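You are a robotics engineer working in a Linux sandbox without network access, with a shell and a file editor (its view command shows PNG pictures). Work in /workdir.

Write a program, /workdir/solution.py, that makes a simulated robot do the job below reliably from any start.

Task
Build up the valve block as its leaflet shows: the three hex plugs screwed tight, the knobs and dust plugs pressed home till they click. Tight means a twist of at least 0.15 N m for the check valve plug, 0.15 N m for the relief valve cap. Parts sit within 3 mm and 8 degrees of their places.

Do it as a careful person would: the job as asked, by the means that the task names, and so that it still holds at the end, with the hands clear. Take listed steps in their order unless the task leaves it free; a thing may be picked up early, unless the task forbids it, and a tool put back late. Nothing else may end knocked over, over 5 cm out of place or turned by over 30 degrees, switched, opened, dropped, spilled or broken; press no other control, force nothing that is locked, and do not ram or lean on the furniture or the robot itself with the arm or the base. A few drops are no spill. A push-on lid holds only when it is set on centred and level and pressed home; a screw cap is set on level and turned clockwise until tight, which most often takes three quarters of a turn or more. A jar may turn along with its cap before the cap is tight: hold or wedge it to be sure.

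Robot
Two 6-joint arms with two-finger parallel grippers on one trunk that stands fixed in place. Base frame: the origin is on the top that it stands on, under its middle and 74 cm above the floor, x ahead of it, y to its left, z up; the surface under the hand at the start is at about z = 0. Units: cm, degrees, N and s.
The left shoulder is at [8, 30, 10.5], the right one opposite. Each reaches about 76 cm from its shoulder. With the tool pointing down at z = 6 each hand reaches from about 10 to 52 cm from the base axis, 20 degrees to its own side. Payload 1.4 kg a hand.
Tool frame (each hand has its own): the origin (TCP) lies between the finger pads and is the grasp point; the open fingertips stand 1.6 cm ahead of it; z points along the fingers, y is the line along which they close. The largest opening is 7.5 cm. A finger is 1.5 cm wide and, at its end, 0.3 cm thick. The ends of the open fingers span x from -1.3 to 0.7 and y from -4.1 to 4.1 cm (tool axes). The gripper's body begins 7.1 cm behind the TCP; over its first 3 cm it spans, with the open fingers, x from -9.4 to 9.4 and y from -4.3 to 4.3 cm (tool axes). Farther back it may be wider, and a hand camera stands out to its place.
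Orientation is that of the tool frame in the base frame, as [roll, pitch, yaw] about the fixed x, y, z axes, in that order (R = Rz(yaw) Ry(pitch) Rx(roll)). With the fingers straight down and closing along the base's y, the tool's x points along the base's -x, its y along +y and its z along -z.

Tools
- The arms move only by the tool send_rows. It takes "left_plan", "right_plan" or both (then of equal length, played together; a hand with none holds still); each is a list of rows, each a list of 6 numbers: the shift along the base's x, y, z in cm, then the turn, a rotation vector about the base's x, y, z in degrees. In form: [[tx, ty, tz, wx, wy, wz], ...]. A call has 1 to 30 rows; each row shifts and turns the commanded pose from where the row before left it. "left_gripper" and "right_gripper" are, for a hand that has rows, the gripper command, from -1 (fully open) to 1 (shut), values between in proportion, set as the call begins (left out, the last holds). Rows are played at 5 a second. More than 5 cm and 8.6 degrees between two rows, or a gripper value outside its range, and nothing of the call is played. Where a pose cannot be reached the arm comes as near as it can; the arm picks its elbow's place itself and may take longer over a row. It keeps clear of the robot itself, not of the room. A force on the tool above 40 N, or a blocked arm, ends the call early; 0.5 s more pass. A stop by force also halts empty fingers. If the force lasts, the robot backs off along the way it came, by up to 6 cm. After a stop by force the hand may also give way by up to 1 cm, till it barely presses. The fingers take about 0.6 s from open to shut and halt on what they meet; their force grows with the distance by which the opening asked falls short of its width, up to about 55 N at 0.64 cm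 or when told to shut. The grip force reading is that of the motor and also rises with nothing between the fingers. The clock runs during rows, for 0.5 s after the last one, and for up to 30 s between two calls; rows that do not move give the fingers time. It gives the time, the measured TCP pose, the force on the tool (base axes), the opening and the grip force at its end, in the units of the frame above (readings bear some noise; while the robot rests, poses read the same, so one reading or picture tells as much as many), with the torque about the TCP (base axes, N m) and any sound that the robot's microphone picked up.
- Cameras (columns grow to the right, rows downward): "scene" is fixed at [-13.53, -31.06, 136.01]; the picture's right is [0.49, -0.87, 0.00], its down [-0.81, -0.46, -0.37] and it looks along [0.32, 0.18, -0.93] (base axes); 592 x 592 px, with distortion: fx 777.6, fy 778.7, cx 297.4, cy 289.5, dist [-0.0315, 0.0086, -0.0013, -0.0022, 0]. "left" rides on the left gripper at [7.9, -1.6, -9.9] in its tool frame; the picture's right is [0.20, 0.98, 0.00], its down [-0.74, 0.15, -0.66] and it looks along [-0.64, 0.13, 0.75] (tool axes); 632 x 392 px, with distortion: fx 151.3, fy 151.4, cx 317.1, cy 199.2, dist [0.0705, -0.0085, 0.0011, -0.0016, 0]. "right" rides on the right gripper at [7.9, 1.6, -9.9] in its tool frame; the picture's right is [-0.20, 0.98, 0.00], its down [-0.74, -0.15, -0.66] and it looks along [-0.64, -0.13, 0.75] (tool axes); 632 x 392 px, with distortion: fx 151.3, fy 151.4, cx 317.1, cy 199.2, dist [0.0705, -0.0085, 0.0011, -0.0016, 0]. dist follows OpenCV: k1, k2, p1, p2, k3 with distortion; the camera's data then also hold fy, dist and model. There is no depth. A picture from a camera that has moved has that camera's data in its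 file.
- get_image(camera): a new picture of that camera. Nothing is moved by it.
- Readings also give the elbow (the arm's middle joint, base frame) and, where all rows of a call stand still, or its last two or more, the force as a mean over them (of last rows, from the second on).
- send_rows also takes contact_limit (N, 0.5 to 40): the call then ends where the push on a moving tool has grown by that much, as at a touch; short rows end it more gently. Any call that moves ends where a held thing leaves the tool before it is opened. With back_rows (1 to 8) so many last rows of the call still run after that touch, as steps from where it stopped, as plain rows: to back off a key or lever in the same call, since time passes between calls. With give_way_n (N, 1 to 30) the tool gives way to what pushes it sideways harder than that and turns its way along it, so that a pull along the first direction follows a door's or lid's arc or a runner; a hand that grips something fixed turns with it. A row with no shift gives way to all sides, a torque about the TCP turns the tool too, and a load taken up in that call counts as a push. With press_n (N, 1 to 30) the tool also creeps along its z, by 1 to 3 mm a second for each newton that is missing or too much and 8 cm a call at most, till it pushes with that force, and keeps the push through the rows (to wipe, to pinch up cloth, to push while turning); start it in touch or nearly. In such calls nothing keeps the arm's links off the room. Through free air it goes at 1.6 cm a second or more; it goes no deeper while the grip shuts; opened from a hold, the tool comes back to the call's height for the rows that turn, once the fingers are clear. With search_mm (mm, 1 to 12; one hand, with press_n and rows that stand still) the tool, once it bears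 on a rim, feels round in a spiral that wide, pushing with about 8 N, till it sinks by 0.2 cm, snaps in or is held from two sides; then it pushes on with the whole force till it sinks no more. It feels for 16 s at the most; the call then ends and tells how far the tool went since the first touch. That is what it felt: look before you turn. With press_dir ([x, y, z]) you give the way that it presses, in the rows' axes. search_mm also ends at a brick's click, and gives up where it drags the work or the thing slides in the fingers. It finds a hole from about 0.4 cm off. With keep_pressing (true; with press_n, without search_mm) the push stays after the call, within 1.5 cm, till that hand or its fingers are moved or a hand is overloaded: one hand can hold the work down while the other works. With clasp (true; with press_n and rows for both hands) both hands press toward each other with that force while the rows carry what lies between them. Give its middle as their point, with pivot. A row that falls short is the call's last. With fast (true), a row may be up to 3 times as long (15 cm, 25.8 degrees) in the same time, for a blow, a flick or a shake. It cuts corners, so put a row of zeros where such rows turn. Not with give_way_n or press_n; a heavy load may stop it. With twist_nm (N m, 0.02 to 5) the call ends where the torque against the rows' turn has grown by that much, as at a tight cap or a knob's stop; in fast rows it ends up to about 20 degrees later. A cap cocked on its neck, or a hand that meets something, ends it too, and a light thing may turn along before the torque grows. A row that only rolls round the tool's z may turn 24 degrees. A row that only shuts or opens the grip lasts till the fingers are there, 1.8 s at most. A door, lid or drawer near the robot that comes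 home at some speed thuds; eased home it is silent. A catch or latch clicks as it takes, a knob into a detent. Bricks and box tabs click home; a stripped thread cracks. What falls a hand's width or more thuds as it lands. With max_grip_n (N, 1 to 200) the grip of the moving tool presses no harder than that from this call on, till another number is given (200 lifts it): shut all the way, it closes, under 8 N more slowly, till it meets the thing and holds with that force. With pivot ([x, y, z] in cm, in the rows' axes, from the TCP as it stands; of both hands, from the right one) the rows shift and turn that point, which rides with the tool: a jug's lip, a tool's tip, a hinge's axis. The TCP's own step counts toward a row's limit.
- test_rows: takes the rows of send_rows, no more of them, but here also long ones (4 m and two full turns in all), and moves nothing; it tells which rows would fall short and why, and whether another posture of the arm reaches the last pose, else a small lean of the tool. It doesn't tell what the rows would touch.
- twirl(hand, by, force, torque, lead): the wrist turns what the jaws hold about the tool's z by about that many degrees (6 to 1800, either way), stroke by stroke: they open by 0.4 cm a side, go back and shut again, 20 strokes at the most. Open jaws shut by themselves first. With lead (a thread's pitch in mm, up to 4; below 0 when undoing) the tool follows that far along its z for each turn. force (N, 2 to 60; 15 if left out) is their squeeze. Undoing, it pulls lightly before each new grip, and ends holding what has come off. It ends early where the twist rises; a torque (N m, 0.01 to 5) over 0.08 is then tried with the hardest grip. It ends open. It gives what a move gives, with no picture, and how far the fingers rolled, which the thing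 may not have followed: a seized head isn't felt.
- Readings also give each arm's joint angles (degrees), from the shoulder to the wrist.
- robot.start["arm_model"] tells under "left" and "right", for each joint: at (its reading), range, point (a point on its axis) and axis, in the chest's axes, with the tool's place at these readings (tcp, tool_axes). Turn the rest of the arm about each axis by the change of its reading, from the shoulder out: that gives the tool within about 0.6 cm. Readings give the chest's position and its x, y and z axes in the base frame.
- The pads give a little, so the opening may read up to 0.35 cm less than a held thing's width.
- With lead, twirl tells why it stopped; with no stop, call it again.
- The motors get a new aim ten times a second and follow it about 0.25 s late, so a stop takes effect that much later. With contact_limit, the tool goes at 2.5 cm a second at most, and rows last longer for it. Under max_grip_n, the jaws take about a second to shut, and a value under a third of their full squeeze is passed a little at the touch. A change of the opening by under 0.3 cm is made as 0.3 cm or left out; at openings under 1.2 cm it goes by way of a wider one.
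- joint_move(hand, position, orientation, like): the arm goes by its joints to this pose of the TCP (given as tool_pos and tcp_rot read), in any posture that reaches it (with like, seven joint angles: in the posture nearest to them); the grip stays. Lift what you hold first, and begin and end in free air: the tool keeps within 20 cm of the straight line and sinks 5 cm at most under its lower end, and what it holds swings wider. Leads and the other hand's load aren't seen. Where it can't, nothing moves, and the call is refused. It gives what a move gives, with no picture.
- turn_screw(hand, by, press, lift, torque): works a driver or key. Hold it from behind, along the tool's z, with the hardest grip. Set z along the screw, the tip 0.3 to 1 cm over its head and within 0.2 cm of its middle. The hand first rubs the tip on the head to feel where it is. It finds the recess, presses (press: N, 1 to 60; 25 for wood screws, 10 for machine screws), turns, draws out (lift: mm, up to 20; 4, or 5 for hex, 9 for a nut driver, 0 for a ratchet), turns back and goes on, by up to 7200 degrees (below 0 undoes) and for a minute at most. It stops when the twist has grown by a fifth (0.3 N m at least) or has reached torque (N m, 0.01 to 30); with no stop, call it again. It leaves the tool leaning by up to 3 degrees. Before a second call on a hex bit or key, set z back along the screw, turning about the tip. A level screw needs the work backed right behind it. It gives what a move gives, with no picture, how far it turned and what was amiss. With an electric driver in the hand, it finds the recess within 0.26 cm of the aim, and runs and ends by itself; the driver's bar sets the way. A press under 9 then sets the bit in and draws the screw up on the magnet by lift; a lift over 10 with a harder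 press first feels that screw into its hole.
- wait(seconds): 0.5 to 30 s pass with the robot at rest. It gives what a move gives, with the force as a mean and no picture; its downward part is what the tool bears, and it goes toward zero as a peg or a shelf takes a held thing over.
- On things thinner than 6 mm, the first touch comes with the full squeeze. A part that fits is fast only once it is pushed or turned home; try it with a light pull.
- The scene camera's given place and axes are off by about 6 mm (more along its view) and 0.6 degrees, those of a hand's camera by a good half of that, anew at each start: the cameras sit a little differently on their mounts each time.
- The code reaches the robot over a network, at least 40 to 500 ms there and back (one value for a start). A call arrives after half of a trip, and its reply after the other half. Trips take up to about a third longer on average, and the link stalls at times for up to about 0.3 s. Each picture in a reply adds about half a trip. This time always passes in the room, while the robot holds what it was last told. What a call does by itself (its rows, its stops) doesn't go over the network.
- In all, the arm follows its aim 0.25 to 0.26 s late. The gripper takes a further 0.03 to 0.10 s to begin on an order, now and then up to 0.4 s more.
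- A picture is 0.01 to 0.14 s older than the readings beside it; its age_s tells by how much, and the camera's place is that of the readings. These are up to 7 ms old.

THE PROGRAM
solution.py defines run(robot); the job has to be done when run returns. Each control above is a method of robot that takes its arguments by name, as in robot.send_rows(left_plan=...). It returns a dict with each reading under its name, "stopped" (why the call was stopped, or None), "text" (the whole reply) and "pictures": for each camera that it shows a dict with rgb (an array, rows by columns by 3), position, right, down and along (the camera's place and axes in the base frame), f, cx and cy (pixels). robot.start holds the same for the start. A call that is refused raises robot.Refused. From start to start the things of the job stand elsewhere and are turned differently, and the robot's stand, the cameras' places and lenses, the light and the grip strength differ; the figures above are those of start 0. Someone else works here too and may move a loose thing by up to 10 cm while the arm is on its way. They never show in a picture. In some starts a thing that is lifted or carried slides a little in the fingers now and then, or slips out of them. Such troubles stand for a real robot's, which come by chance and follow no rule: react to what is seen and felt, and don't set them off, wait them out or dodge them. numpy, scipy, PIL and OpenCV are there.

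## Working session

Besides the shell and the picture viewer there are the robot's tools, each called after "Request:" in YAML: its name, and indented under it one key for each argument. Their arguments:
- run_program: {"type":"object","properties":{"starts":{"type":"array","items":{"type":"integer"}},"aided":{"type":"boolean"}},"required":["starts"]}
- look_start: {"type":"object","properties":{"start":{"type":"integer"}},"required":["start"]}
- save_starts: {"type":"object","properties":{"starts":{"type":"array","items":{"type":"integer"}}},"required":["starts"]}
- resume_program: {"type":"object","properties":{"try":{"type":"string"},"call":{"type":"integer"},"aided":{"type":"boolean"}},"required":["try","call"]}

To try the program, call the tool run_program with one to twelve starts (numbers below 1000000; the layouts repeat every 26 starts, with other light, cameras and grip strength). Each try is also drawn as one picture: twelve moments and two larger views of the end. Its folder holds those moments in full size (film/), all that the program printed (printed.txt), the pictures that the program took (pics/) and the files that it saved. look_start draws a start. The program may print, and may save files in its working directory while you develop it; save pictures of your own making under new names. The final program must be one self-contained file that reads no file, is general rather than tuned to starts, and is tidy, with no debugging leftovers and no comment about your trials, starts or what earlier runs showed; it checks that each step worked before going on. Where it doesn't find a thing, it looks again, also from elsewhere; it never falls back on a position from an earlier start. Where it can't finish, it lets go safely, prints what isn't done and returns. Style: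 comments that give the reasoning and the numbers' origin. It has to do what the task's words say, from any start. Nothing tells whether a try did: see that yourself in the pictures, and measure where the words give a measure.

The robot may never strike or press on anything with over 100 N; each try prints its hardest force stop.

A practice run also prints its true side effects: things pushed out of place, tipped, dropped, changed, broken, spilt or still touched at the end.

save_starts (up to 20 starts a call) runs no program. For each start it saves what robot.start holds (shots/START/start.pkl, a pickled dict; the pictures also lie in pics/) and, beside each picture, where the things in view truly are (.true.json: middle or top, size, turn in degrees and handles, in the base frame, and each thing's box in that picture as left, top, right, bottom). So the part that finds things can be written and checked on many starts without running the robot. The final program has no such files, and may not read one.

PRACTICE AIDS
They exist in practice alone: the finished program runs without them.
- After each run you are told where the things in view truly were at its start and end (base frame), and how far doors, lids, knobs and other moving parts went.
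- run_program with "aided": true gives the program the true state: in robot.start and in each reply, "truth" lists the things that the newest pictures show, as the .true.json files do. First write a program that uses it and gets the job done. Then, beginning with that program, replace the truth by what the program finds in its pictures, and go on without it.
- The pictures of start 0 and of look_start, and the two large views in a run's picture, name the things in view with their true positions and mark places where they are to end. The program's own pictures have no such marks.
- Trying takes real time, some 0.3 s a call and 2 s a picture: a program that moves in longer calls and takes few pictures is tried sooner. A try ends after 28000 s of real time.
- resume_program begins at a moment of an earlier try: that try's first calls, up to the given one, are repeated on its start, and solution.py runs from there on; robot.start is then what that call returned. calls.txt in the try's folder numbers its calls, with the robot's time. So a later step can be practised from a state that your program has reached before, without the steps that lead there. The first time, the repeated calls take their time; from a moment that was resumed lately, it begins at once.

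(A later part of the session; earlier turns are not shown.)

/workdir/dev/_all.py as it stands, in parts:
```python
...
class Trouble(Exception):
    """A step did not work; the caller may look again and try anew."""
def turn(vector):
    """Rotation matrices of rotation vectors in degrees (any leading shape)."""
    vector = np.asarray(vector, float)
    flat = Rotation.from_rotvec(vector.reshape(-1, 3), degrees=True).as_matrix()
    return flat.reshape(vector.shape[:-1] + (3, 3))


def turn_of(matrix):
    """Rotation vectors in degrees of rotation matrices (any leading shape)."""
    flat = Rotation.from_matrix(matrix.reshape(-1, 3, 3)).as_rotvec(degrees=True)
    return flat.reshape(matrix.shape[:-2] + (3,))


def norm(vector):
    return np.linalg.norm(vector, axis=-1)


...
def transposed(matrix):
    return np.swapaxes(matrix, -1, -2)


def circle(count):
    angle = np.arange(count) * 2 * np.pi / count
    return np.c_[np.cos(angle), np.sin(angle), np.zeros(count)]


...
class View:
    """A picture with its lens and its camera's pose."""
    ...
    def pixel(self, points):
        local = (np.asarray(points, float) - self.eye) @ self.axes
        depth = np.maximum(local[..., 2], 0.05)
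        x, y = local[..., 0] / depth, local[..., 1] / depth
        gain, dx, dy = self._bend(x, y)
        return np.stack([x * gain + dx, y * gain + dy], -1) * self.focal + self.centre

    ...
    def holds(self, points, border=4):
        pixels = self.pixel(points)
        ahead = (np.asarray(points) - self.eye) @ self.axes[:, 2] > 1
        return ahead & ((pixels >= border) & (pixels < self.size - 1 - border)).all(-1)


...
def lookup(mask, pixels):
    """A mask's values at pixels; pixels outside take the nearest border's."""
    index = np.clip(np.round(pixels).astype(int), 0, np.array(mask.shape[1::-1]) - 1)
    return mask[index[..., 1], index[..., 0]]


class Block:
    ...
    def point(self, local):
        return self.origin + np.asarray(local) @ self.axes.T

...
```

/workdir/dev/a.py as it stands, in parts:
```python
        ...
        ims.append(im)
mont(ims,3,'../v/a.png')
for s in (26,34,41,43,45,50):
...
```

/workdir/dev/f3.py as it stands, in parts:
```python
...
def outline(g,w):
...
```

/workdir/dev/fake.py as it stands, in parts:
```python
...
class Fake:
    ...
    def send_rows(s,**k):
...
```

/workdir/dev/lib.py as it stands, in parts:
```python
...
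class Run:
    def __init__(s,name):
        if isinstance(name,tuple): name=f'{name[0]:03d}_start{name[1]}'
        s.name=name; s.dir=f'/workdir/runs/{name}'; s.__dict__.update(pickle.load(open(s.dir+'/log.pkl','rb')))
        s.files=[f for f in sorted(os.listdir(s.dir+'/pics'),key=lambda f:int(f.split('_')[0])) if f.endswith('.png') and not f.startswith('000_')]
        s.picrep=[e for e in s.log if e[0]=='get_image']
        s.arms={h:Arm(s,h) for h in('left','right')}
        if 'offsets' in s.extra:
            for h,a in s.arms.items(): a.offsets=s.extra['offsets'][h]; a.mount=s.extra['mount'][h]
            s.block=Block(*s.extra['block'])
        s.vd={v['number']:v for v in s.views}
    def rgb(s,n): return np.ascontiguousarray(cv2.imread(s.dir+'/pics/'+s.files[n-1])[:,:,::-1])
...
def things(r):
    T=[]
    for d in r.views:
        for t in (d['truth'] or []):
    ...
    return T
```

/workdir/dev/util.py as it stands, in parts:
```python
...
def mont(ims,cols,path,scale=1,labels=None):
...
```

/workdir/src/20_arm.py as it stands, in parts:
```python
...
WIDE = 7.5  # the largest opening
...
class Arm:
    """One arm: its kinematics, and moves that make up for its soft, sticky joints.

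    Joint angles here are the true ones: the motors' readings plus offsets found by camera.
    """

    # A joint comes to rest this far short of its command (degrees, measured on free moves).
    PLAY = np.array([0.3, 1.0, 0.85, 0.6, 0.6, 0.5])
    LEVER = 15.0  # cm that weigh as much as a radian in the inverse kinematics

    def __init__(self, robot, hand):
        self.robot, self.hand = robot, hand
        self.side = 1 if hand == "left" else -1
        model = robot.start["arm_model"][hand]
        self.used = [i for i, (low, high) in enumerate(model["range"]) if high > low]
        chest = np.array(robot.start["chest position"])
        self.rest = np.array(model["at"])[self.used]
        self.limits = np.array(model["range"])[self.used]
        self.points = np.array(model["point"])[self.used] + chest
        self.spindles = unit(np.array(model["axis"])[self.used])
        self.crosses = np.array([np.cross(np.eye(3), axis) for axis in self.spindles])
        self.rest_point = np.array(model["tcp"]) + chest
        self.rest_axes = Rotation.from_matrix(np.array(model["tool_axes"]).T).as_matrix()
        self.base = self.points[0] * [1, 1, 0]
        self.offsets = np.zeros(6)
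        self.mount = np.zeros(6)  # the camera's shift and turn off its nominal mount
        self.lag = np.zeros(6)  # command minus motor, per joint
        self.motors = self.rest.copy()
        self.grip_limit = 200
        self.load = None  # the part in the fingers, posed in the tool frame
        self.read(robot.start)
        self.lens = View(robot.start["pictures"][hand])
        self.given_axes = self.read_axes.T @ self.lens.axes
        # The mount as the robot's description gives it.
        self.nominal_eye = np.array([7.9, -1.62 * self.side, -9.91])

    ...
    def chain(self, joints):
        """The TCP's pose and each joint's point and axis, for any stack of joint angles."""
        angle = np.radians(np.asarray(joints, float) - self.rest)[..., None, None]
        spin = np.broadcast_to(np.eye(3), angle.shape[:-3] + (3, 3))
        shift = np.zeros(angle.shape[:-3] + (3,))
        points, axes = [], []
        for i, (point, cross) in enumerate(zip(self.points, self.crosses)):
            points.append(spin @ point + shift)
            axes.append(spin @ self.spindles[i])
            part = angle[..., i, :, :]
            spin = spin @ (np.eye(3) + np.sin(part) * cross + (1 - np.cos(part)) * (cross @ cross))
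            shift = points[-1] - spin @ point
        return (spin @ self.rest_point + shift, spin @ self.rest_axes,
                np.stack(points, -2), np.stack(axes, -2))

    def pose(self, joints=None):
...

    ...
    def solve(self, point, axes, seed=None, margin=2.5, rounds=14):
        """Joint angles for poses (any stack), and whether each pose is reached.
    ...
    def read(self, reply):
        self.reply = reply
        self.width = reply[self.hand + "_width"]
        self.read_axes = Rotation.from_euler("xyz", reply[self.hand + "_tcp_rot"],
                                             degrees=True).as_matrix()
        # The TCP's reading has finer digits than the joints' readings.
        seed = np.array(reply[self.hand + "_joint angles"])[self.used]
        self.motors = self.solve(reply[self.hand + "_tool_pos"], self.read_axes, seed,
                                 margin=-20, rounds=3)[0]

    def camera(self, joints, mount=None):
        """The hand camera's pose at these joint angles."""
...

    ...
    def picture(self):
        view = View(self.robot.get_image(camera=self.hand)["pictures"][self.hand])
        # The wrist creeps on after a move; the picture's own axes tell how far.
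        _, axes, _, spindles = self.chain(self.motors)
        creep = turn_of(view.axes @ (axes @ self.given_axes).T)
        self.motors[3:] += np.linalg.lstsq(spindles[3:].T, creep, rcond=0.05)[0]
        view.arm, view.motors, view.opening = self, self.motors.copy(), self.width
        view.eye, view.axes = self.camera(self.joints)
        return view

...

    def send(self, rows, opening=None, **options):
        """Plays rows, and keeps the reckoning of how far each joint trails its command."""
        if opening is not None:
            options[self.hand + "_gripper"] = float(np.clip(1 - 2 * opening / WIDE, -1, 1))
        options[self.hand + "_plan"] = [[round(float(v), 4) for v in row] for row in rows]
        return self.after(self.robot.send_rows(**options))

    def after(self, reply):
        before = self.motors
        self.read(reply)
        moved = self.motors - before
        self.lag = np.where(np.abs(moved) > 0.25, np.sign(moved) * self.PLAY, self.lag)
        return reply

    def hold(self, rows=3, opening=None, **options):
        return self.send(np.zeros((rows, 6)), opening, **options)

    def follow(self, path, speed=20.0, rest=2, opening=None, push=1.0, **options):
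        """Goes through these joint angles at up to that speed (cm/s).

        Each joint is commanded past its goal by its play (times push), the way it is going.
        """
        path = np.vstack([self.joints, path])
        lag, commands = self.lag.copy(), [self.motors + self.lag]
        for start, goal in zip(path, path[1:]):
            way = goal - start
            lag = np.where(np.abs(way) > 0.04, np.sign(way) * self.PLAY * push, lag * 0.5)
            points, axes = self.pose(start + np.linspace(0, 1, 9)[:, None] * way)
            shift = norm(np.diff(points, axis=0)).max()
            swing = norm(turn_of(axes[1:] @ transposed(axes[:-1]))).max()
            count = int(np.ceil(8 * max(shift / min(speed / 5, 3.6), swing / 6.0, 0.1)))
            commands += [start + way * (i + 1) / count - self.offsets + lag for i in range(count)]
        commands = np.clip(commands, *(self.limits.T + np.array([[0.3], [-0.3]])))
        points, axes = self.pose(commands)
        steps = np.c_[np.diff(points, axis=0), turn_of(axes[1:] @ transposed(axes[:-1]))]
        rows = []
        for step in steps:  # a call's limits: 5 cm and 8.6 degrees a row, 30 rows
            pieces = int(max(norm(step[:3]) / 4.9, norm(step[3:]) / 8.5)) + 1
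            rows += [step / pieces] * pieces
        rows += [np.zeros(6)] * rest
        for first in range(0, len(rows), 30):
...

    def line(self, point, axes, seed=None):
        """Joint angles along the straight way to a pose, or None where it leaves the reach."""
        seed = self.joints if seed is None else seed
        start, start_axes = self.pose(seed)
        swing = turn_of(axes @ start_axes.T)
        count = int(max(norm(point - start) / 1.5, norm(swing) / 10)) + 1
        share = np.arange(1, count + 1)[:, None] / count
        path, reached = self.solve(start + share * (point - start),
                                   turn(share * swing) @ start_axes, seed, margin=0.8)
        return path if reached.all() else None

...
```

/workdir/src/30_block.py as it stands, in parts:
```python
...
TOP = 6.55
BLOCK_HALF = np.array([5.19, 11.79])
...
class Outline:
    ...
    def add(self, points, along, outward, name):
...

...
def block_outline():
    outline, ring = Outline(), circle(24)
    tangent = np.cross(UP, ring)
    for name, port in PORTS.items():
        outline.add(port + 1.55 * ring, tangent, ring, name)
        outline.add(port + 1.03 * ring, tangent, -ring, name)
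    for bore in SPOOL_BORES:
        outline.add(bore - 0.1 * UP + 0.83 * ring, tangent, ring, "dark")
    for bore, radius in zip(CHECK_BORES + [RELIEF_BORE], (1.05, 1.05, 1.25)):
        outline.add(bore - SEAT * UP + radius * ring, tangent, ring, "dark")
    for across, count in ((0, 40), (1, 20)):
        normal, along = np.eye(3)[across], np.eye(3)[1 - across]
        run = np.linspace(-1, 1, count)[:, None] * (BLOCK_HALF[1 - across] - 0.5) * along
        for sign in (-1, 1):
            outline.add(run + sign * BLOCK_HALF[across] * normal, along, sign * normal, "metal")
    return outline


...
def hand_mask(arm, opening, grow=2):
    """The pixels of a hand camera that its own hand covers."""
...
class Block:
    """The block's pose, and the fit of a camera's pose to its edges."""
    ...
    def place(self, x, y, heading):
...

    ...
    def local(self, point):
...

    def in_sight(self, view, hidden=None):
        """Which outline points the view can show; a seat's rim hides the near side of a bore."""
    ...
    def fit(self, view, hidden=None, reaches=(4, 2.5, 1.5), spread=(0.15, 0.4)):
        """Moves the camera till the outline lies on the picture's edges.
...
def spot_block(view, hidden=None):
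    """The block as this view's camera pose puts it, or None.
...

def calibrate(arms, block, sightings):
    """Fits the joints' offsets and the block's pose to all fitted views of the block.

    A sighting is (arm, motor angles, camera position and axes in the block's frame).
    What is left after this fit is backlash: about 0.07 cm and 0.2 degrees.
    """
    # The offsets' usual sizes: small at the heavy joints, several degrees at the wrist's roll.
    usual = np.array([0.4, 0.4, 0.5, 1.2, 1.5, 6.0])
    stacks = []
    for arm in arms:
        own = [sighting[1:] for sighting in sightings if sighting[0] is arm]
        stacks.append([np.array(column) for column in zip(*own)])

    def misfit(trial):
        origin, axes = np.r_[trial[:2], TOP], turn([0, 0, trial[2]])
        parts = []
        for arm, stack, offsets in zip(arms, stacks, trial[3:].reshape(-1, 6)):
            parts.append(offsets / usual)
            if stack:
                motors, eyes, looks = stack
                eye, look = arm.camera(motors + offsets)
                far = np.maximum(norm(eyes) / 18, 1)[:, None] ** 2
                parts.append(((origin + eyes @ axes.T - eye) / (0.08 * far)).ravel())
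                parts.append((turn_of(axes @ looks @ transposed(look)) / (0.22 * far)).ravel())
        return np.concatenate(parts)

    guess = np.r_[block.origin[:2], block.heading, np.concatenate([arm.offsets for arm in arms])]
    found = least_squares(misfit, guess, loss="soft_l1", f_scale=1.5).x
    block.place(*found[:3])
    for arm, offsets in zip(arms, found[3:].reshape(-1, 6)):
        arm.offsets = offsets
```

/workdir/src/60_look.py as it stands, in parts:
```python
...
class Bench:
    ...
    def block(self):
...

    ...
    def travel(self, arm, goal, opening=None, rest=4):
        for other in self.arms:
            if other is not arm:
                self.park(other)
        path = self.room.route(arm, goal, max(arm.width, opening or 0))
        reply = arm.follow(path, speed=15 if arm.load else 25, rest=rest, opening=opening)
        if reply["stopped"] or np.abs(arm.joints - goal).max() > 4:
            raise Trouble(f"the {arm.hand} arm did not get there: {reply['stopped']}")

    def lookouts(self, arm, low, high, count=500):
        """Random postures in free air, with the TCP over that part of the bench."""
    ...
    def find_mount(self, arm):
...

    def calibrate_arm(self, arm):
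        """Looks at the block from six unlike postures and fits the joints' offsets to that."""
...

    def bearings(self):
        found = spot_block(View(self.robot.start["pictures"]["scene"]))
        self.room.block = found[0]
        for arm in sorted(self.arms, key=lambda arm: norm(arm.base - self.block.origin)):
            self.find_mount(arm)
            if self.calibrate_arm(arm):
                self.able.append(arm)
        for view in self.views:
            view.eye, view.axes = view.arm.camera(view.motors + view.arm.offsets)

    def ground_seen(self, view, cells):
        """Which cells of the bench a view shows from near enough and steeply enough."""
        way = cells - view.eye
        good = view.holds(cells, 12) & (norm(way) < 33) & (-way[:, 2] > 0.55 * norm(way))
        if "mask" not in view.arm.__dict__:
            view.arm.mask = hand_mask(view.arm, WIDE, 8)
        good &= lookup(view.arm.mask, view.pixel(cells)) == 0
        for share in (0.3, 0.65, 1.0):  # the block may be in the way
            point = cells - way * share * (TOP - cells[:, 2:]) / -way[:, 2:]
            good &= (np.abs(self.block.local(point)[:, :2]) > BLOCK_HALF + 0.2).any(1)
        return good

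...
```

```bash
cd /workdir; python - <<'E'
p='src/20_arm.py'; s=open(p).read()
def rep(a,b):
    global s
    assert s.count(a)==1,a
    s=s.replace(a,b)
rep('''    # A joint comes to rest this far short of its command (degrees, measured on free moves).
    PLAY = np.array([0.3, 1.0, 0.85, 0.6, 0.6, 0.5])
''','''    # A link comes to rest this far short of its command (degrees, measured on free moves).
    # Most of that is friction, which the motor's reading shows; the backlash it does not show.
    PLAY = np.array([0.45, 0.85, 0.97, 0.68, 0.73, 0.62])
    BACKLASH = np.array([0.14, 0.01, 0.04, 0.04, 0.1, 0.06])
''')
rep('''        self.offsets = np.zeros(6)
''','''        self.offsets = np.zeros(6)
        self.shift = np.zeros(3)  # of the whole arm, in the base frame
''')
rep('''        self.lag = np.zeros(6)  # command minus motor, per joint
        self.motors = self.rest.copy()
        self.grip_limit = 200
''','''        self.motors = self.rest.copy()
''')
rep('''        self.read(robot.start)
        self.lens''','''        self.read(robot.start)
        self.command = self.motors.copy()  # the commanded pose, as joint angles
        self.lens''')
rep('''        shift = np.zeros(angle.shape[:-3] + (3,))
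''','''        shift = np.broadcast_to(self.shift, angle.shape[:-3] + (3,))
''')
rep('''        self.motors = self.solve(reply[self.hand + "_tool_pos"], self.read_axes, seed,
                                 margin=-20, rounds=3)[0]
''','''        self.raw = self.solve(reply[self.hand + "_tool_pos"] + self.shift, self.read_axes, seed,
                              margin=-20, rounds=3)[0]
        self.motors = np.clip(self.motors, self.raw - self.BACKLASH, self.raw + self.BACKLASH)
''')
rep('''        _, axes, _, spindles = self.chain(self.motors)
        creep = turn_of(view.axes @ (axes @ self.given_axes).T)
        self.motors[3:] += np.linalg.lstsq(spindles[3:].T, creep, rcond=0.05)[0]
''','''        _, axes, _, spindles = self.chain(self.raw)
        creep = turn_of(view.axes @ (axes @ self.given_axes).T)
        self.raw[3:] += np.linalg.lstsq(spindles[3:].T, creep, rcond=0.05)[0]
        self.motors = np.clip(self.motors, self.raw - self.BACKLASH, self.raw + self.BACKLASH)
''')
i=s.index('    def send(self'); j=s.index('    def line(self')
s=s[:i]+'''    def send(self, rows, opening=None, **options):
        if opening is not None:
            options[self.hand + "_gripper"] = float(np.clip(1 - 2 * opening / WIDE, -1, 1))
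        options[self.hand + "_plan"] = [[round(float(v), 4) for v in row] for row in rows]
        self.read(self.robot.send_rows(**options))
        return self.reply

    def hold(self, rows=3, opening=None, **options):
        return self.send(np.zeros((rows, 6)), opening, **options)

    def lose_command(self):
        """After a stop or a call that moves by itself, the command is near the reading."""
        self.command = self.motors.copy()

    def follow(self, path, speed=20.0, rest=2, opening=None, push=1.0, **options):
        """Goes through these joint angles at up to that speed (cm/s).

        Each joint is commanded past its goal by its play (times push), the way it is going.
        """
        path = np.vstack([self.joints, path])
        lag, commands = self.command - self.motors, [self.command]
        for start, goal in zip(path, path[1:]):
            way = goal - start
            lag = np.where(np.abs(way) > 0.04, np.sign(way) * self.PLAY * push,
                           np.clip(lag, -self.PLAY, self.PLAY) * 0.5)
            points, axes = self.pose(start + np.linspace(0, 1, 9)[:, None] * way)
            shift = norm(np.diff(points, axis=0)).max()
            swing = norm(turn_of(axes[1:] @ transposed(axes[:-1]))).max()
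            count = int(np.ceil(8 * max(shift / min(speed / 5, 3.6), swing / 6.0, 0.1)))
            commands += [start + way * (i + 1) / count - self.offsets + lag for i in range(count)]
        commands = np.clip(commands, *(self.limits.T + np.array([[0.3], [-0.3]])))
        commands[0] = self.command
        points, axes = self.pose(commands)
        steps = np.c_[np.diff(points, axis=0), turn_of(axes[1:] @ transposed(axes[:-1]))]
        rows = []
        for step in steps:  # a call's limits: 5 cm and 8.6 degrees a row, 30 rows
            pieces = int(max(norm(step[:3]) / 4.9, norm(step[3:]) / 8.5)) + 1
            rows += [step / pieces] * pieces
        rows += [np.zeros(6)] * rest
        for first in range(0, len(rows), 30):
            reply = self.send(rows[first:first + 30], opening, **options)
            if reply["stopped"] or "out of reach" in reply["text"]:
                self.lose_command()
                return reply
        self.command = commands[-1]
        return reply

    def trust_rest(self):
        """At rest in free air no joint trails by much more than its play."""
        self.command = self.motors + np.clip(self.command - self.motors,
                                             -self.PLAY - 0.5, self.PLAY + 0.5)

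'''+s[j:]
open(p,'w').write(s)

p='src/30_block.py'; s=open(p).read()
i=s.index('def calibrate(')
s=s[:i]+'''def calibrate(arms, block, sightings):
    """Fits the arms' errors and the block's pose to all fitted views of the block.

    A sighting is (arm, motor angles, camera position and axes in the block's frame). An arm's
    errors are its joints' offsets and the TCP's shift in the rest posture. What is left after
    this fit is about 0.06 cm and 0.16 degrees.
    """
    # Their usual sizes: degrees at the wrist, but only millimetres at the TCP.
    usual = np.array([0.25, 0.35, 0.5, 2.5, 1.3, 4.0, 0.2, 0.2, 0.2])
    stacks = []
    for arm in arms:
        own = [sighting[1:] for sighting in sightings if sighting[0] is arm]
        stacks.append([np.array(column) for column in zip(*own)])

    def adopt(trial):
        for arm, errors in zip(arms, trial[3:].reshape(-1, 9)):
            arm.offsets, arm.shift = errors[:6], np.zeros(3)
            arm.shift = arm.rest_point + errors[6:] - arm.pose(arm.rest + arm.offsets)[0]

    def misfit(trial):
        adopt(trial)
        origin, axes = np.r_[trial[:2], TOP], turn([0, 0, trial[2]])
        parts = [(trial[3:].reshape(-1, 9) / usual).ravel()]
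        for arm, stack in zip(arms, stacks):
            if stack:
                motors, eyes, looks = stack
                eye, look = arm.camera(motors + arm.offsets)
                far = np.maximum(norm(eyes) / 18, 1)[:, None] ** 2
                parts.append(((origin + eyes @ axes.T - eye) / (0.08 * far)).ravel())
                parts.append((turn_of(axes @ looks @ transposed(look)) / (0.22 * far)).ravel())
        return np.concatenate(parts)

    guess = np.concatenate([block.origin[:2], [block.heading]] + [
        np.r_[arm.offsets, arm.pose(arm.rest + arm.offsets)[0] - arm.rest_point] for arm in arms])
    found = least_squares(misfit, guess, loss="soft_l1", f_scale=2.0).x
    block.place(*found[:3])
    adopt(found)
'''
rep('''            outline.add(run + sign * BLOCK_HALF[across] * normal, along, sign * normal, "metal")
''','''            outline.add(run + sign * BLOCK_HALF[across] * normal, along, sign * normal, "metal")
    outline.points[:, 2] -= 0.013 * outline.points[:, 0]  # how the edges show, against the arms
''')
open(p,'w').write(s)

p='src/60_look.py'; s=open(p).read()
rep('''            raise Trouble(f"the {arm.hand} arm did not get there: {reply['stopped']}")
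''','''            raise Trouble(f"the {arm.hand} arm did not get there: {reply['stopped']}")
        arm.trust_rest()
''')
i=s.index('    def bearings('); j=s.index('    def ground_seen(')
s=s[:i]+'''    def find_block(self):
        """The block, roughly: from the pictures at hand, or else by looking about."""
        found = spot_block(View(self.robot.start["pictures"]["scene"]))
        for attempt in range(16):
            if found:
                return found[0]
            arm = self.arms[attempt % 2]
            postures = self.lookouts(arm, [14, -40], [30, 40], 200)
            target = [26, (0, -10, 10, -25, -20, 25, 30, -35)[attempt // 2], TOP]
            hidden = hand_mask(arm, WIDE)
            probe = Block(*target[:2], 0)
            worth = [probe.in_sight(view, hidden).sum() / max(norm(view.eye - target), 24) ** 2
                     for view in map(arm.view_from, postures)]
            self.travel(arm, postures[np.argmax(worth)], WIDE)
            found = spot_block(arm.picture(), hidden)
        raise Trouble("the block was not found")

    def bearings(self):
        for arm in self.arms:
            self.find_mount(arm)
        self.room.block = self.find_block()
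        for arm in sorted(self.arms, key=lambda arm: norm(arm.base - self.block.origin)):
            if self.calibrate_arm(arm):
                self.able.append(arm)
        for view in self.views:
            view.eye, view.axes = view.arm.camera(view.motors + view.arm.offsets)

'''+s[j:]
open(p,'w').write(s)
p='dev/lib.py'; s=open(p).read()
rep("a.mount=s.extra['mount'][h]","a.mount=s.extra['mount'][h]; a.shift=s.extra.get('shift',{}).get(h,np.zeros(3))")
open(p,'w').write(s)
E
cd dev; cat > recal.py <<'E'
# recalibrate old runs offline with the current model and store into their log.pkl
from lib import *
for rn in [(9,4),(9,12)]+[(10,s) for s in (26,34,41,43,45,50)]:
    r=Run(rn); arms=list(r.arms.values())
    for it in range(2):
        S=[]
        for n in r.vd:
            v=r.view(n); f,ag,sh=r.block.fit(v,hand_mask(v.arm,v.opening),(7,5,3,2,1.5),(.5,1))
            if ag>110 and sh>.6 and norm(v.eye-r.block.origin)<36: S.append((v.arm,v.motors,r.block.local(f.eye),r.block.axes.T@f.axes))
        calibrate(arms,r.block,S)
    print(rn,len(S),r.block.origin,round(r.block.heading,2),[a.offsets for a in arms])
    d=pickle.load(open(r.dir+'/log.pkl','rb')); d['extra'].update(block=(*r.block.origin[:2],r.block.heading),offsets={a.hand:a.offsets for a in arms},shift={a.hand:a.shift for a in arms}); pickle.dump(d,open(r.dir+'/log.pkl','wb'))
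E
python recal.py
```

```text
(9, 4) 14 [ 26.04 -30.14   6.55] -0.67 [array([ 0.17, -0.02, -0.01, -1.1 ,  1.97,  2.28]), array([ 0.13,  0.33, -0.22, -0.47,  1.69, -1.01])]
(9, 12) 12 [ 26.16 -10.3    6.55] 0.33 [array([-0.05,  0.29,  0.01, -0.09,  0.82,  1.14]), array([-0.11, -0.15,  0.18,  0.87, -2.26, -0.82])]
(10, 26) 13 [26.05 -0.24  6.55] -0.08 [array([ 0.07,  0.54, -0.07,  0.1 , -0.11, -4.48]), array([ 0.21,  0.45,  0.59, -0.59,  1.31,  7.24])]
(10, 34) 14 [ 26.16 -10.14   6.55] -0.13 [array([-0.14,  0.13,  0.02, -0.07, -0.63,  2.4 ]), array([-0.05,  0.37,  0.15,  2.02,  0.03, -2.23])]
(10, 41) 14 [ 25.98 -10.22   6.55] 0.14 [array([-0.13,  0.25,  0.13,  3.27, -0.19,  1.48]), array([-0.08,  0.18,  0.17,  0.05, -1.48,  1.05])]
(10, 43) 13 [26.26 -0.17  6.55] -0.19 [array([-0.01,  0.36,  0.09,  2.7 ,  0.56, -0.74]), array([ 0.21,  0.43,  0.65,  5.75,  0.47, -3.16])]
(10, 45) 15 [26.19 -0.14  6.55] -0.18 [array([-0.05,  0.37,  0.24,  4.11,  1.35,  1.21]), array([-0.02,  0.29,  0.41, -3.39,  0.73, -5.17])]
(10, 50) 14 [26.13 -5.3   6.55] 0.41 [array([ 0.04,  0.29,  0.14,  1.89,  0.77, -0.6 ]), array([-0.12,  0.76,  0.45, -2.66, -0.91,  0.6 ])]
```

```bash
cd /workdir/dev; cat > p1.py <<'E'
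from lib import *
RUNS=[(9,4),(9,12)]+[(10,s) for s in (26,34,41,43,45,50)]
def feat(rgb):
    l=np.log(rgb.astype(float)+6); return np.stack([l[...,0]-l[...,1],l[...,1]-l[...,2],l[...,1]],-1)
rng=np.random.default_rng(0); P={}; REF=[]
for rn in RUNS:
    r=Run(rn); T=things(r); by=r.block.origin[1]
    for n in r.vd:
        v=r.view(n); m=hand_mask(v.arm,v.opening,5)
        g=np.c_[rng.uniform(8,44,3000),rng.uniform(-44,40,3000)+by,np.zeros(3000)]
        g=g[v.holds(g)&(norm(g-v.eye)<35)]; g=g[lookup(m,v.pixel(g))==0]
        for sh in (0,.5,1):
            q=g+(v.eye-g)*sh*TOP/v.eye[2]; g=g[(abs(r.block.local(q)[:,:2])>BLOCK_HALF+1).any(1)]
        tray=(g[:,0]>22)&(g[:,0]<38)&(abs(abs(g[:,1]-by)-27)<5); tab=~((g[:,0]>12)&(abs(abs(g[:,1]-by)-27)<14))
        f=feat(lookup(v.rgb,v.pixel(g)))
        if tab.sum()<40: continue
        ref=np.median(f[tab],0); REF.append((rn[1],v.arm.side,*ref,*(np.median(f[tray],0)-ref if tray.sum()>30 else [np.nan]*3)))
        P.setdefault('table',[]).append((f[tab]-ref)[:100]); P.setdefault('wood',[]).append((f[tray]-ref)[:100])
        for t in T:
            p=np.array(t['centre'])
            if not v.holds(p,12) or lookup(m,v.pixel(p)) or norm(p-v.eye)>28: continue
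            q=p+(v.eye-p)*np.linspace(0,(TOP-p[2])/(v.eye[2]-p[2]),6)[:,None]
            if (abs(r.block.local(q)[:,:2])<BLOCK_HALF+1).all(1).any(): continue
            pts=p+(circle(30)*(t['size'][0]/2-.3) if 'ring' in t['name'][-6:] and 'spring' not in t['name'] else rng.normal(size=(30,3))*.25)
            P.setdefault(t['name'],[]).append(feat(lookup(v.rgb,v.pixel(pts)))-ref)
R=np.array(REF)
for s in sorted(set(R[:,0])):
    for sd in (1,-1):
        x=R[(R[:,0]==s)&(R[:,1]==sd)]; print(int(s),sd,len(x),np.nanmean(x[:,2:],0),np.nanstd(x[:,2:],0))
ims=[]
for k,x in P.items():
    x=np.vstack(x); row=[]
    for a,b,sa,sb in ((0,1,90,90),(1,2,90,60)):
        im=np.full((300,300,3),255,np.uint8)
        for g in np.arange(-2,2.1,.5): cv2.line(im,(int(130+g*sa),0),(int(130+g*sa),300),(220,)*3 if g else (0,0,0)); cv2.line(im,(0,int(170-g*sb)),(300,int(170-g*sb)),(220,)*3 if g else (0,0,0))
        if k not in('table','wood'):
            for kk,c in (('table',(200,150,150)),('wood',(230,210,100))):
                y=np.vstack(P[kk]); im[np.clip(170-y[:,b]*sb,0,299).astype(int),np.clip(130+y[:,a]*sa,0,299).astype(int)]=c
        im[np.clip(170-x[:,b]*sb,0,299).astype(int),np.clip(130+x[:,a]*sa,0,299).astype(int)]=(0,0,200); row.append(im)
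    im=np.hstack(row); cv2.putText(im,k,(5,15),0,.5,(0,0,0)); ims.append(im)
mont(ims,3,'../v/a.png')
E
python p1.py 2>&1 | grep -v Warn
```

```text
4 1 6 [ 0.21  0.25  4.46 -0.    0.09  0.55] [0.01 0.01 0.19 0.01 0.01 0.15]
4 -1 16 [0.21 0.25 4.33 0.02 0.11 0.33] [0.01 0.02 0.13 0.01 0.02 0.14]
12 1 8 [ 0.22  0.24  4.39 -0.01  0.08  0.55] [0.01 0.01 0.15 0.01 0.01 0.19]
12 -1 15 [0.19 0.23 4.36 0.01 0.09 0.32] [0.01 0.02 0.24 0.02 0.03 0.4 ]
26 1 9 [ 0.24  0.27  4.68 -0.02  0.09  0.51] [0.01 0.02 0.19 0.05 0.02 0.06]
26 -1 14 [0.18 0.24 4.55 0.03 0.13 0.26] [0.04 0.05 0.19 0.05 0.06 0.29]
34 1 8 [ 0.23  0.3   4.35 -0.    0.09  0.49] [0.01 0.01 0.2  0.01 0.02 0.08]
34 -1 14 [0.21 0.31 4.5  0.03 0.13 0.16] [0.04 0.05 0.2  0.04 0.05 0.25]
41 1 7 [ 0.18  0.26  4.56 -0.01  0.09  0.47] [0.01 0.01 0.09 0.01 0.01 0.14]
41 -1 16 [0.19 0.28 4.48 0.02 0.11 0.33] [0.01 0.02 0.22 0.02 0.01 0.33]
43 1 7 [0.21 0.25 4.26 0.   0.1  0.52] [0.01 0.01 0.12 0.01 0.02 0.01]
43 -1 14 [0.19 0.26 4.52 0.01 0.11 0.26] [0.01 0.02 0.2  0.02 0.03 0.24]
45 1 10 [ 0.22  0.27  4.36 -0.02  0.07  0.46] [0.02 0.02 0.1  0.02 0.03 0.05]
45 -1 14 [0.25 0.33 4.6  0.   0.09 0.45] [0.01 0.02 0.18 0.02 0.02 0.19]
50 1 7 [ 0.16  0.22  4.44 -0.    0.09  0.49] [0.   0.01 0.09 0.   0.01 0.07]
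50 -1 15 [0.18 0.23 4.55 0.02 0.1  0.32] [0.01 0.02 0.19 0.02 0.03 0.3 ]
```

View /workdir/v/a.png

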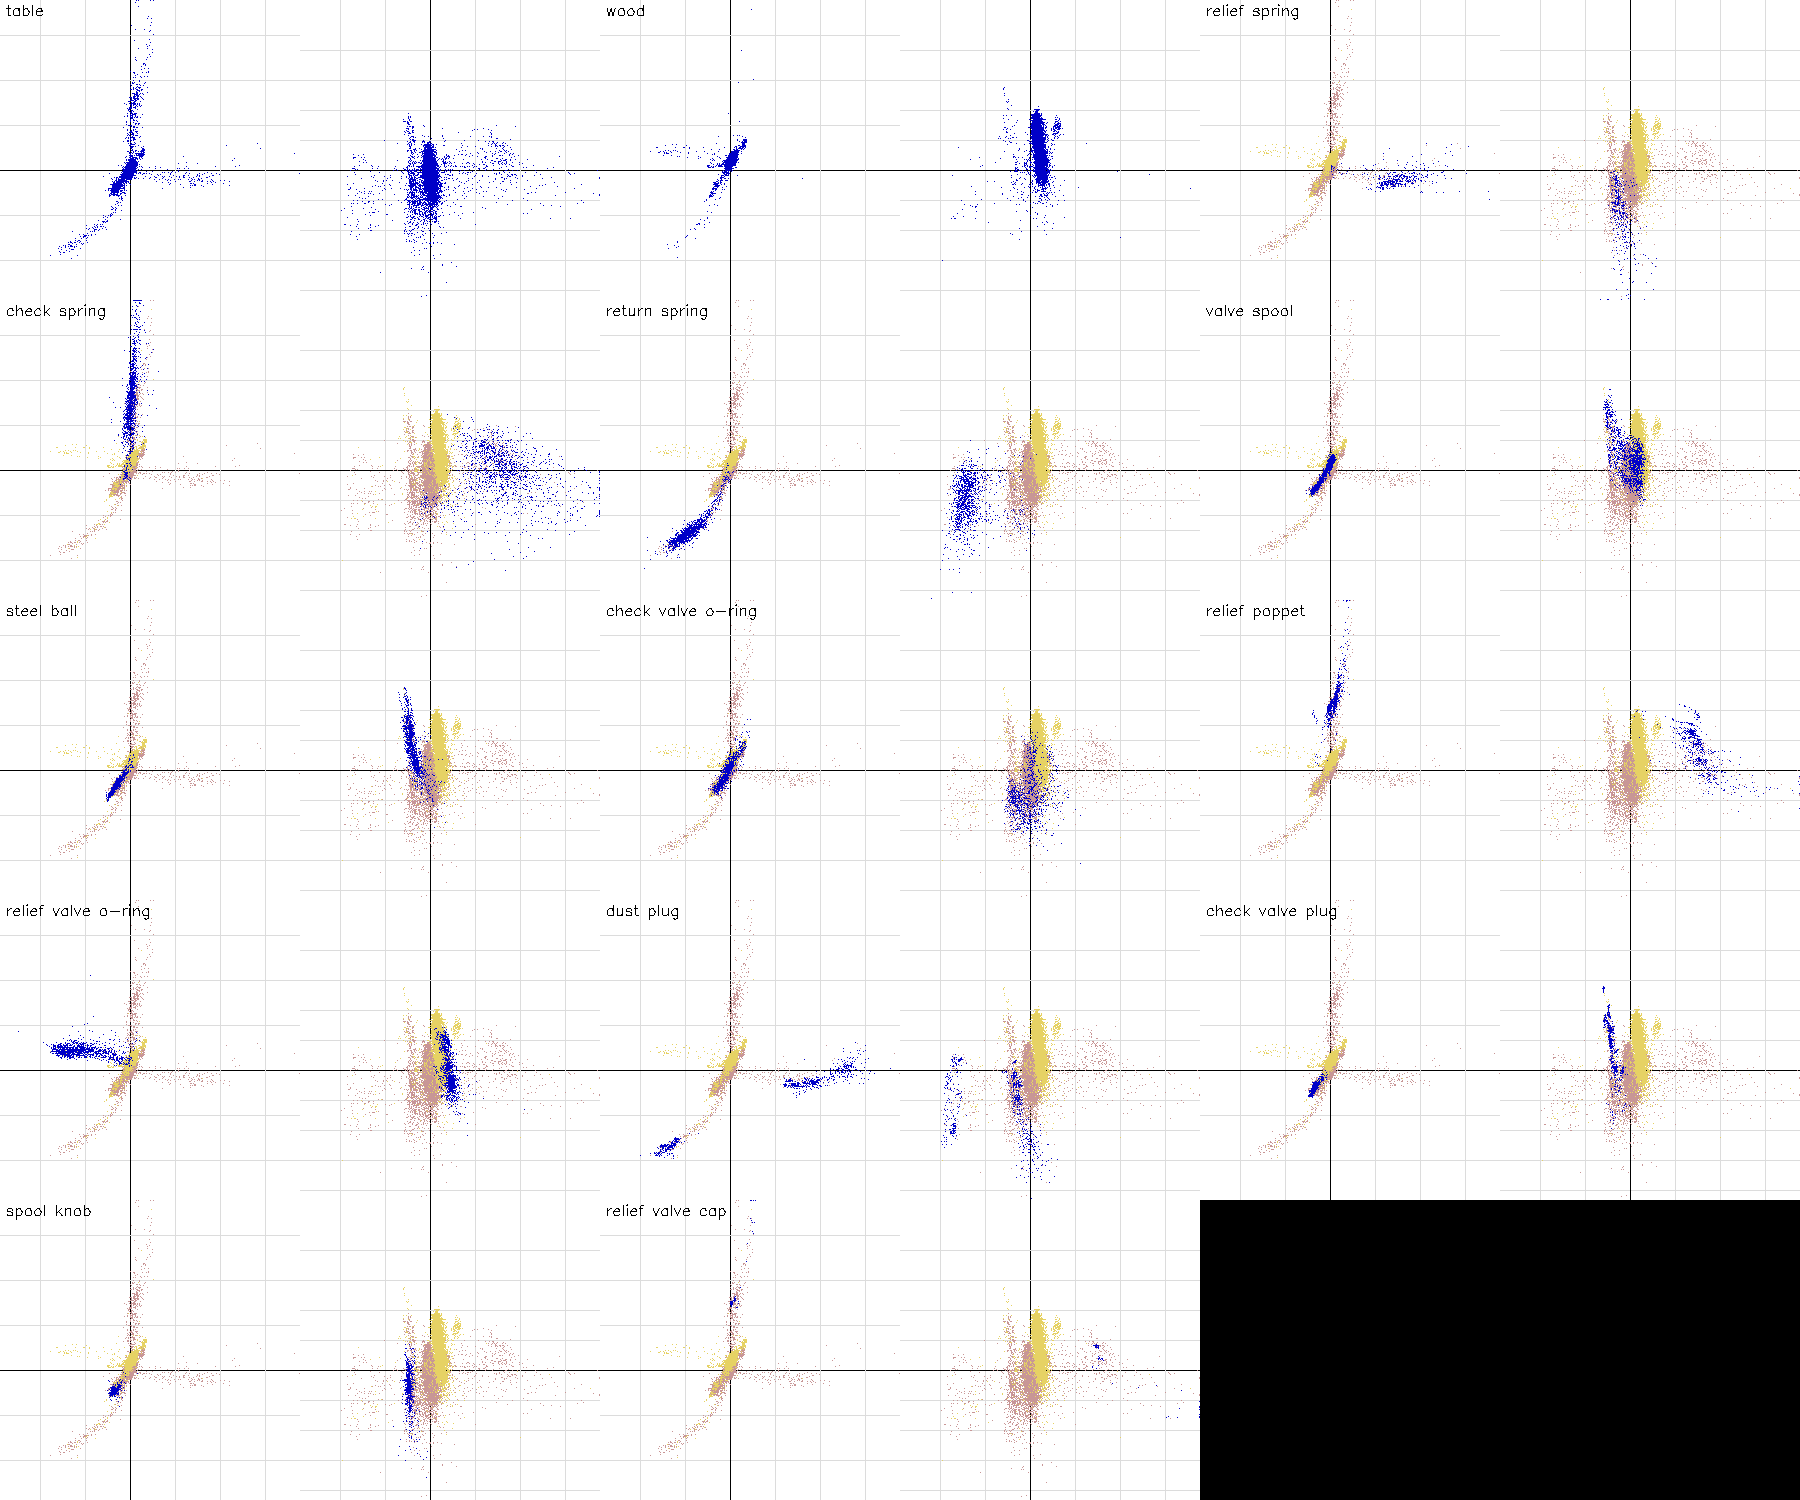

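```bash
cd /workdir/dev; cat > a.py <<'E'
from lib import *
ims=[]
for rn,ns in (((10,41),(20,24)),((10,45),(19,25)),((10,34),(21,23))):
    r=Run(rn)
    for n in ns:
        v=r.view(n); rgb=cv2.GaussianBlur(v.rgb.astype(np.float32),(0,0),.7); l=np.log(rgb+6); u=l[...,0]-l[...,1]; w=l[...,1]-l[...,2]
        s=u+w; ok=(s>.3)&(s<.62)&(abs(u-w)<.15); ref=np.percentile(s[:200][ok[:200]],40)
        g=np.clip((1-s/ref)*220+40,0,255).astype(np.uint8)
        ims+= [v.rgb[:260],g[:260]]
mont(ims,3,'../v/a.png') if 0 else mont([np.vstack([ims[i],np.dstack([ims[i+1]]*3)]) for i in range(0,12,2)],3,'../v/a.png')
E
python a.py
```

```text
(no output)
```

View /workdir/v/a.png

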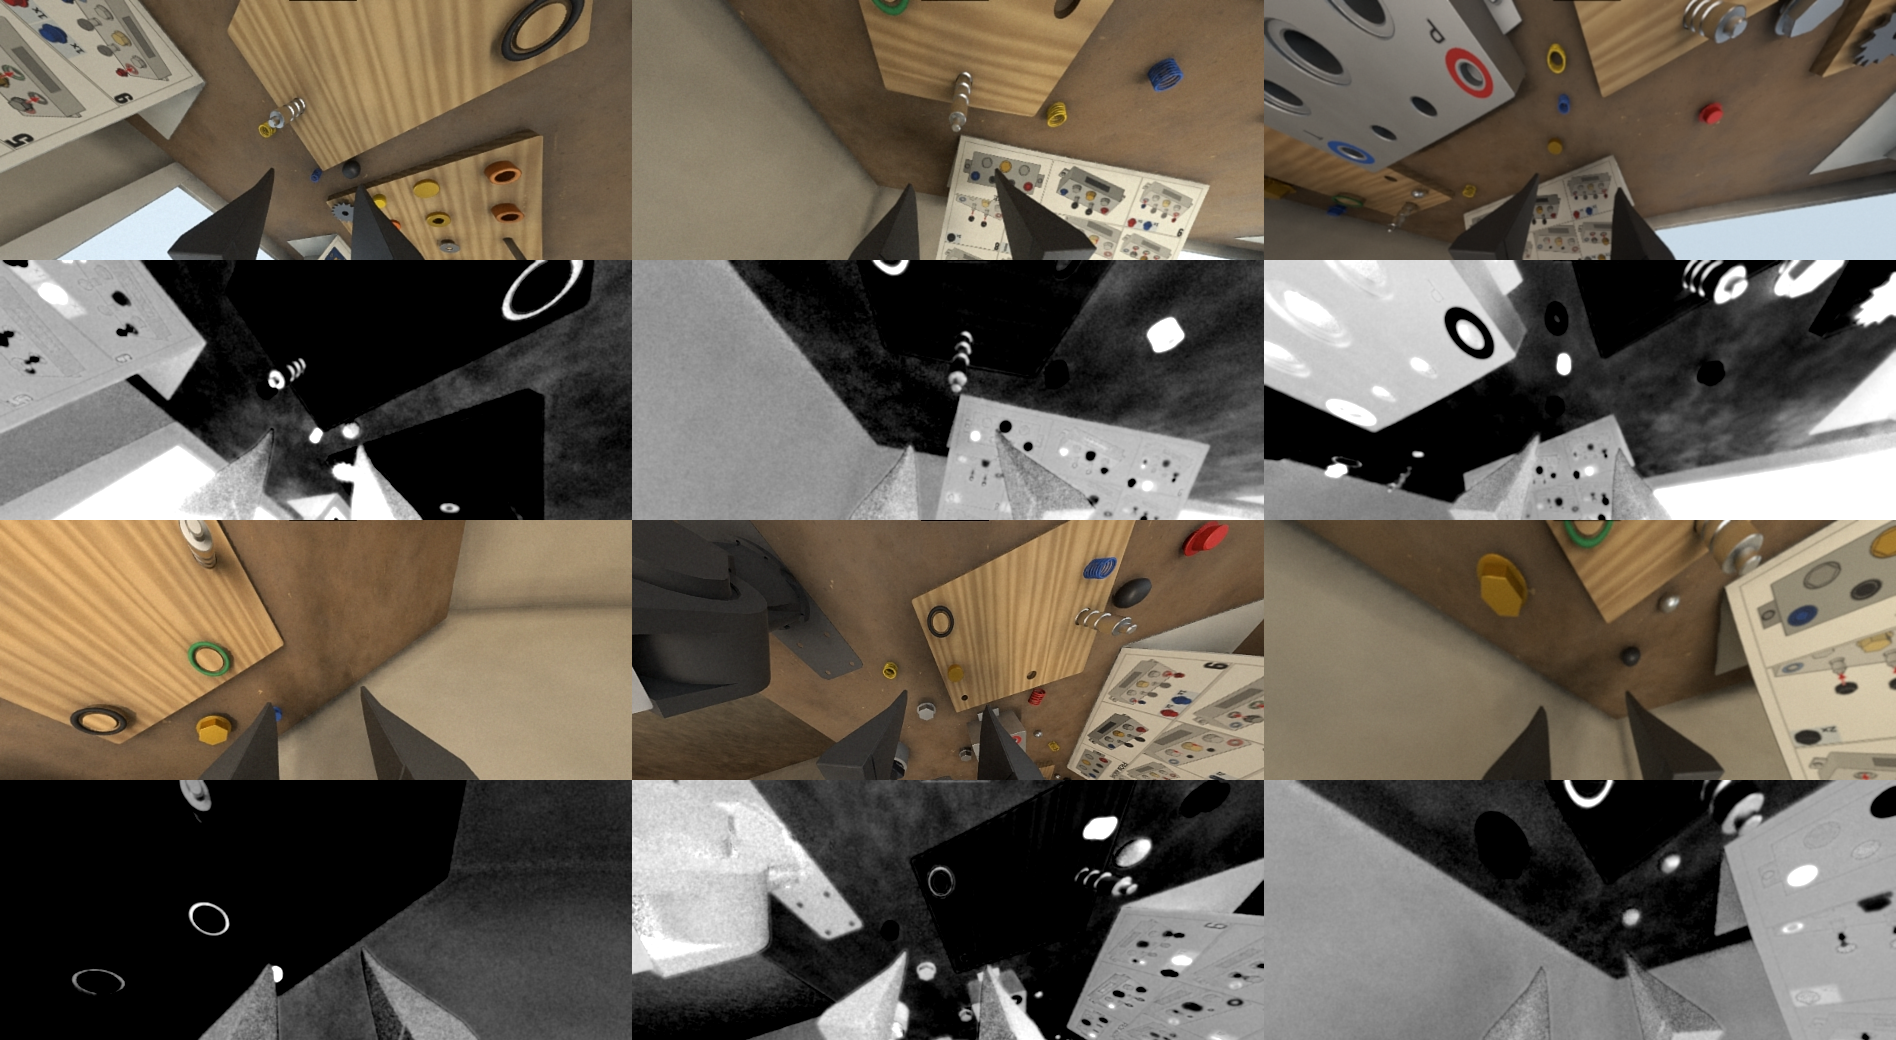

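```bash
cd /workdir/dev; cat > a.py <<'E'
from lib import *
def mosaic(r,z,S=8):
    x,y=np.meshgrid(np.arange(62,-4,-1/S),np.arange(70,-55,-1/S),indexing='ij'); P=r.block.point(np.stack([x-26.3,y,0*x+z-TOP],-1))
    best=np.zeros(x.shape); out=np.zeros(x.shape+(3,),np.uint8)
    for n in r.vd:
        v=r.view(n); px=v.pixel(P).astype(np.float32); d=P-v.eye; q=-d[...,2]/norm(d)**3
        ok=v.holds(P)&(lookup(hand_mask(v.arm,v.opening,4),px)==0)
        for sh in (.3,.65,1): ok&=(abs(r.block.local(P-d*sh*(TOP-z)/-d[...,2:])[...,:2])>BLOCK_HALF).any(-1)
        w=ok&(q>best); out[w]=cv2.remap(v.rgb,px[...,0],px[...,1],cv2.INTER_LINEAR)[w]; best[w]=q[w]
    for g in range(0,61,10): cv2.line(out,(0,(62-g)*S),(14,(62-g)*S),(0,255,0)); cv2.putText(out,str(g),(14,(62-g)*S),0,.4,(0,255,0)); out[(62-g)*S,::8]=(0,255,0)
    for g in range(-50,70,10): cv2.putText(out,str(g),((70-g)*S,12),0,.4,(0,255,0)); out[::8,(70-g)*S]=(0,255,0)
    return out
mont([mosaic(Run((10,26)),1.8),mosaic(Run((10,26)),0),mosaic(Run((9,4)),1.8),mosaic(Run((10,45)),0)],2,'../v/a.png')
E
python a.py
```

```text
(no output)
```

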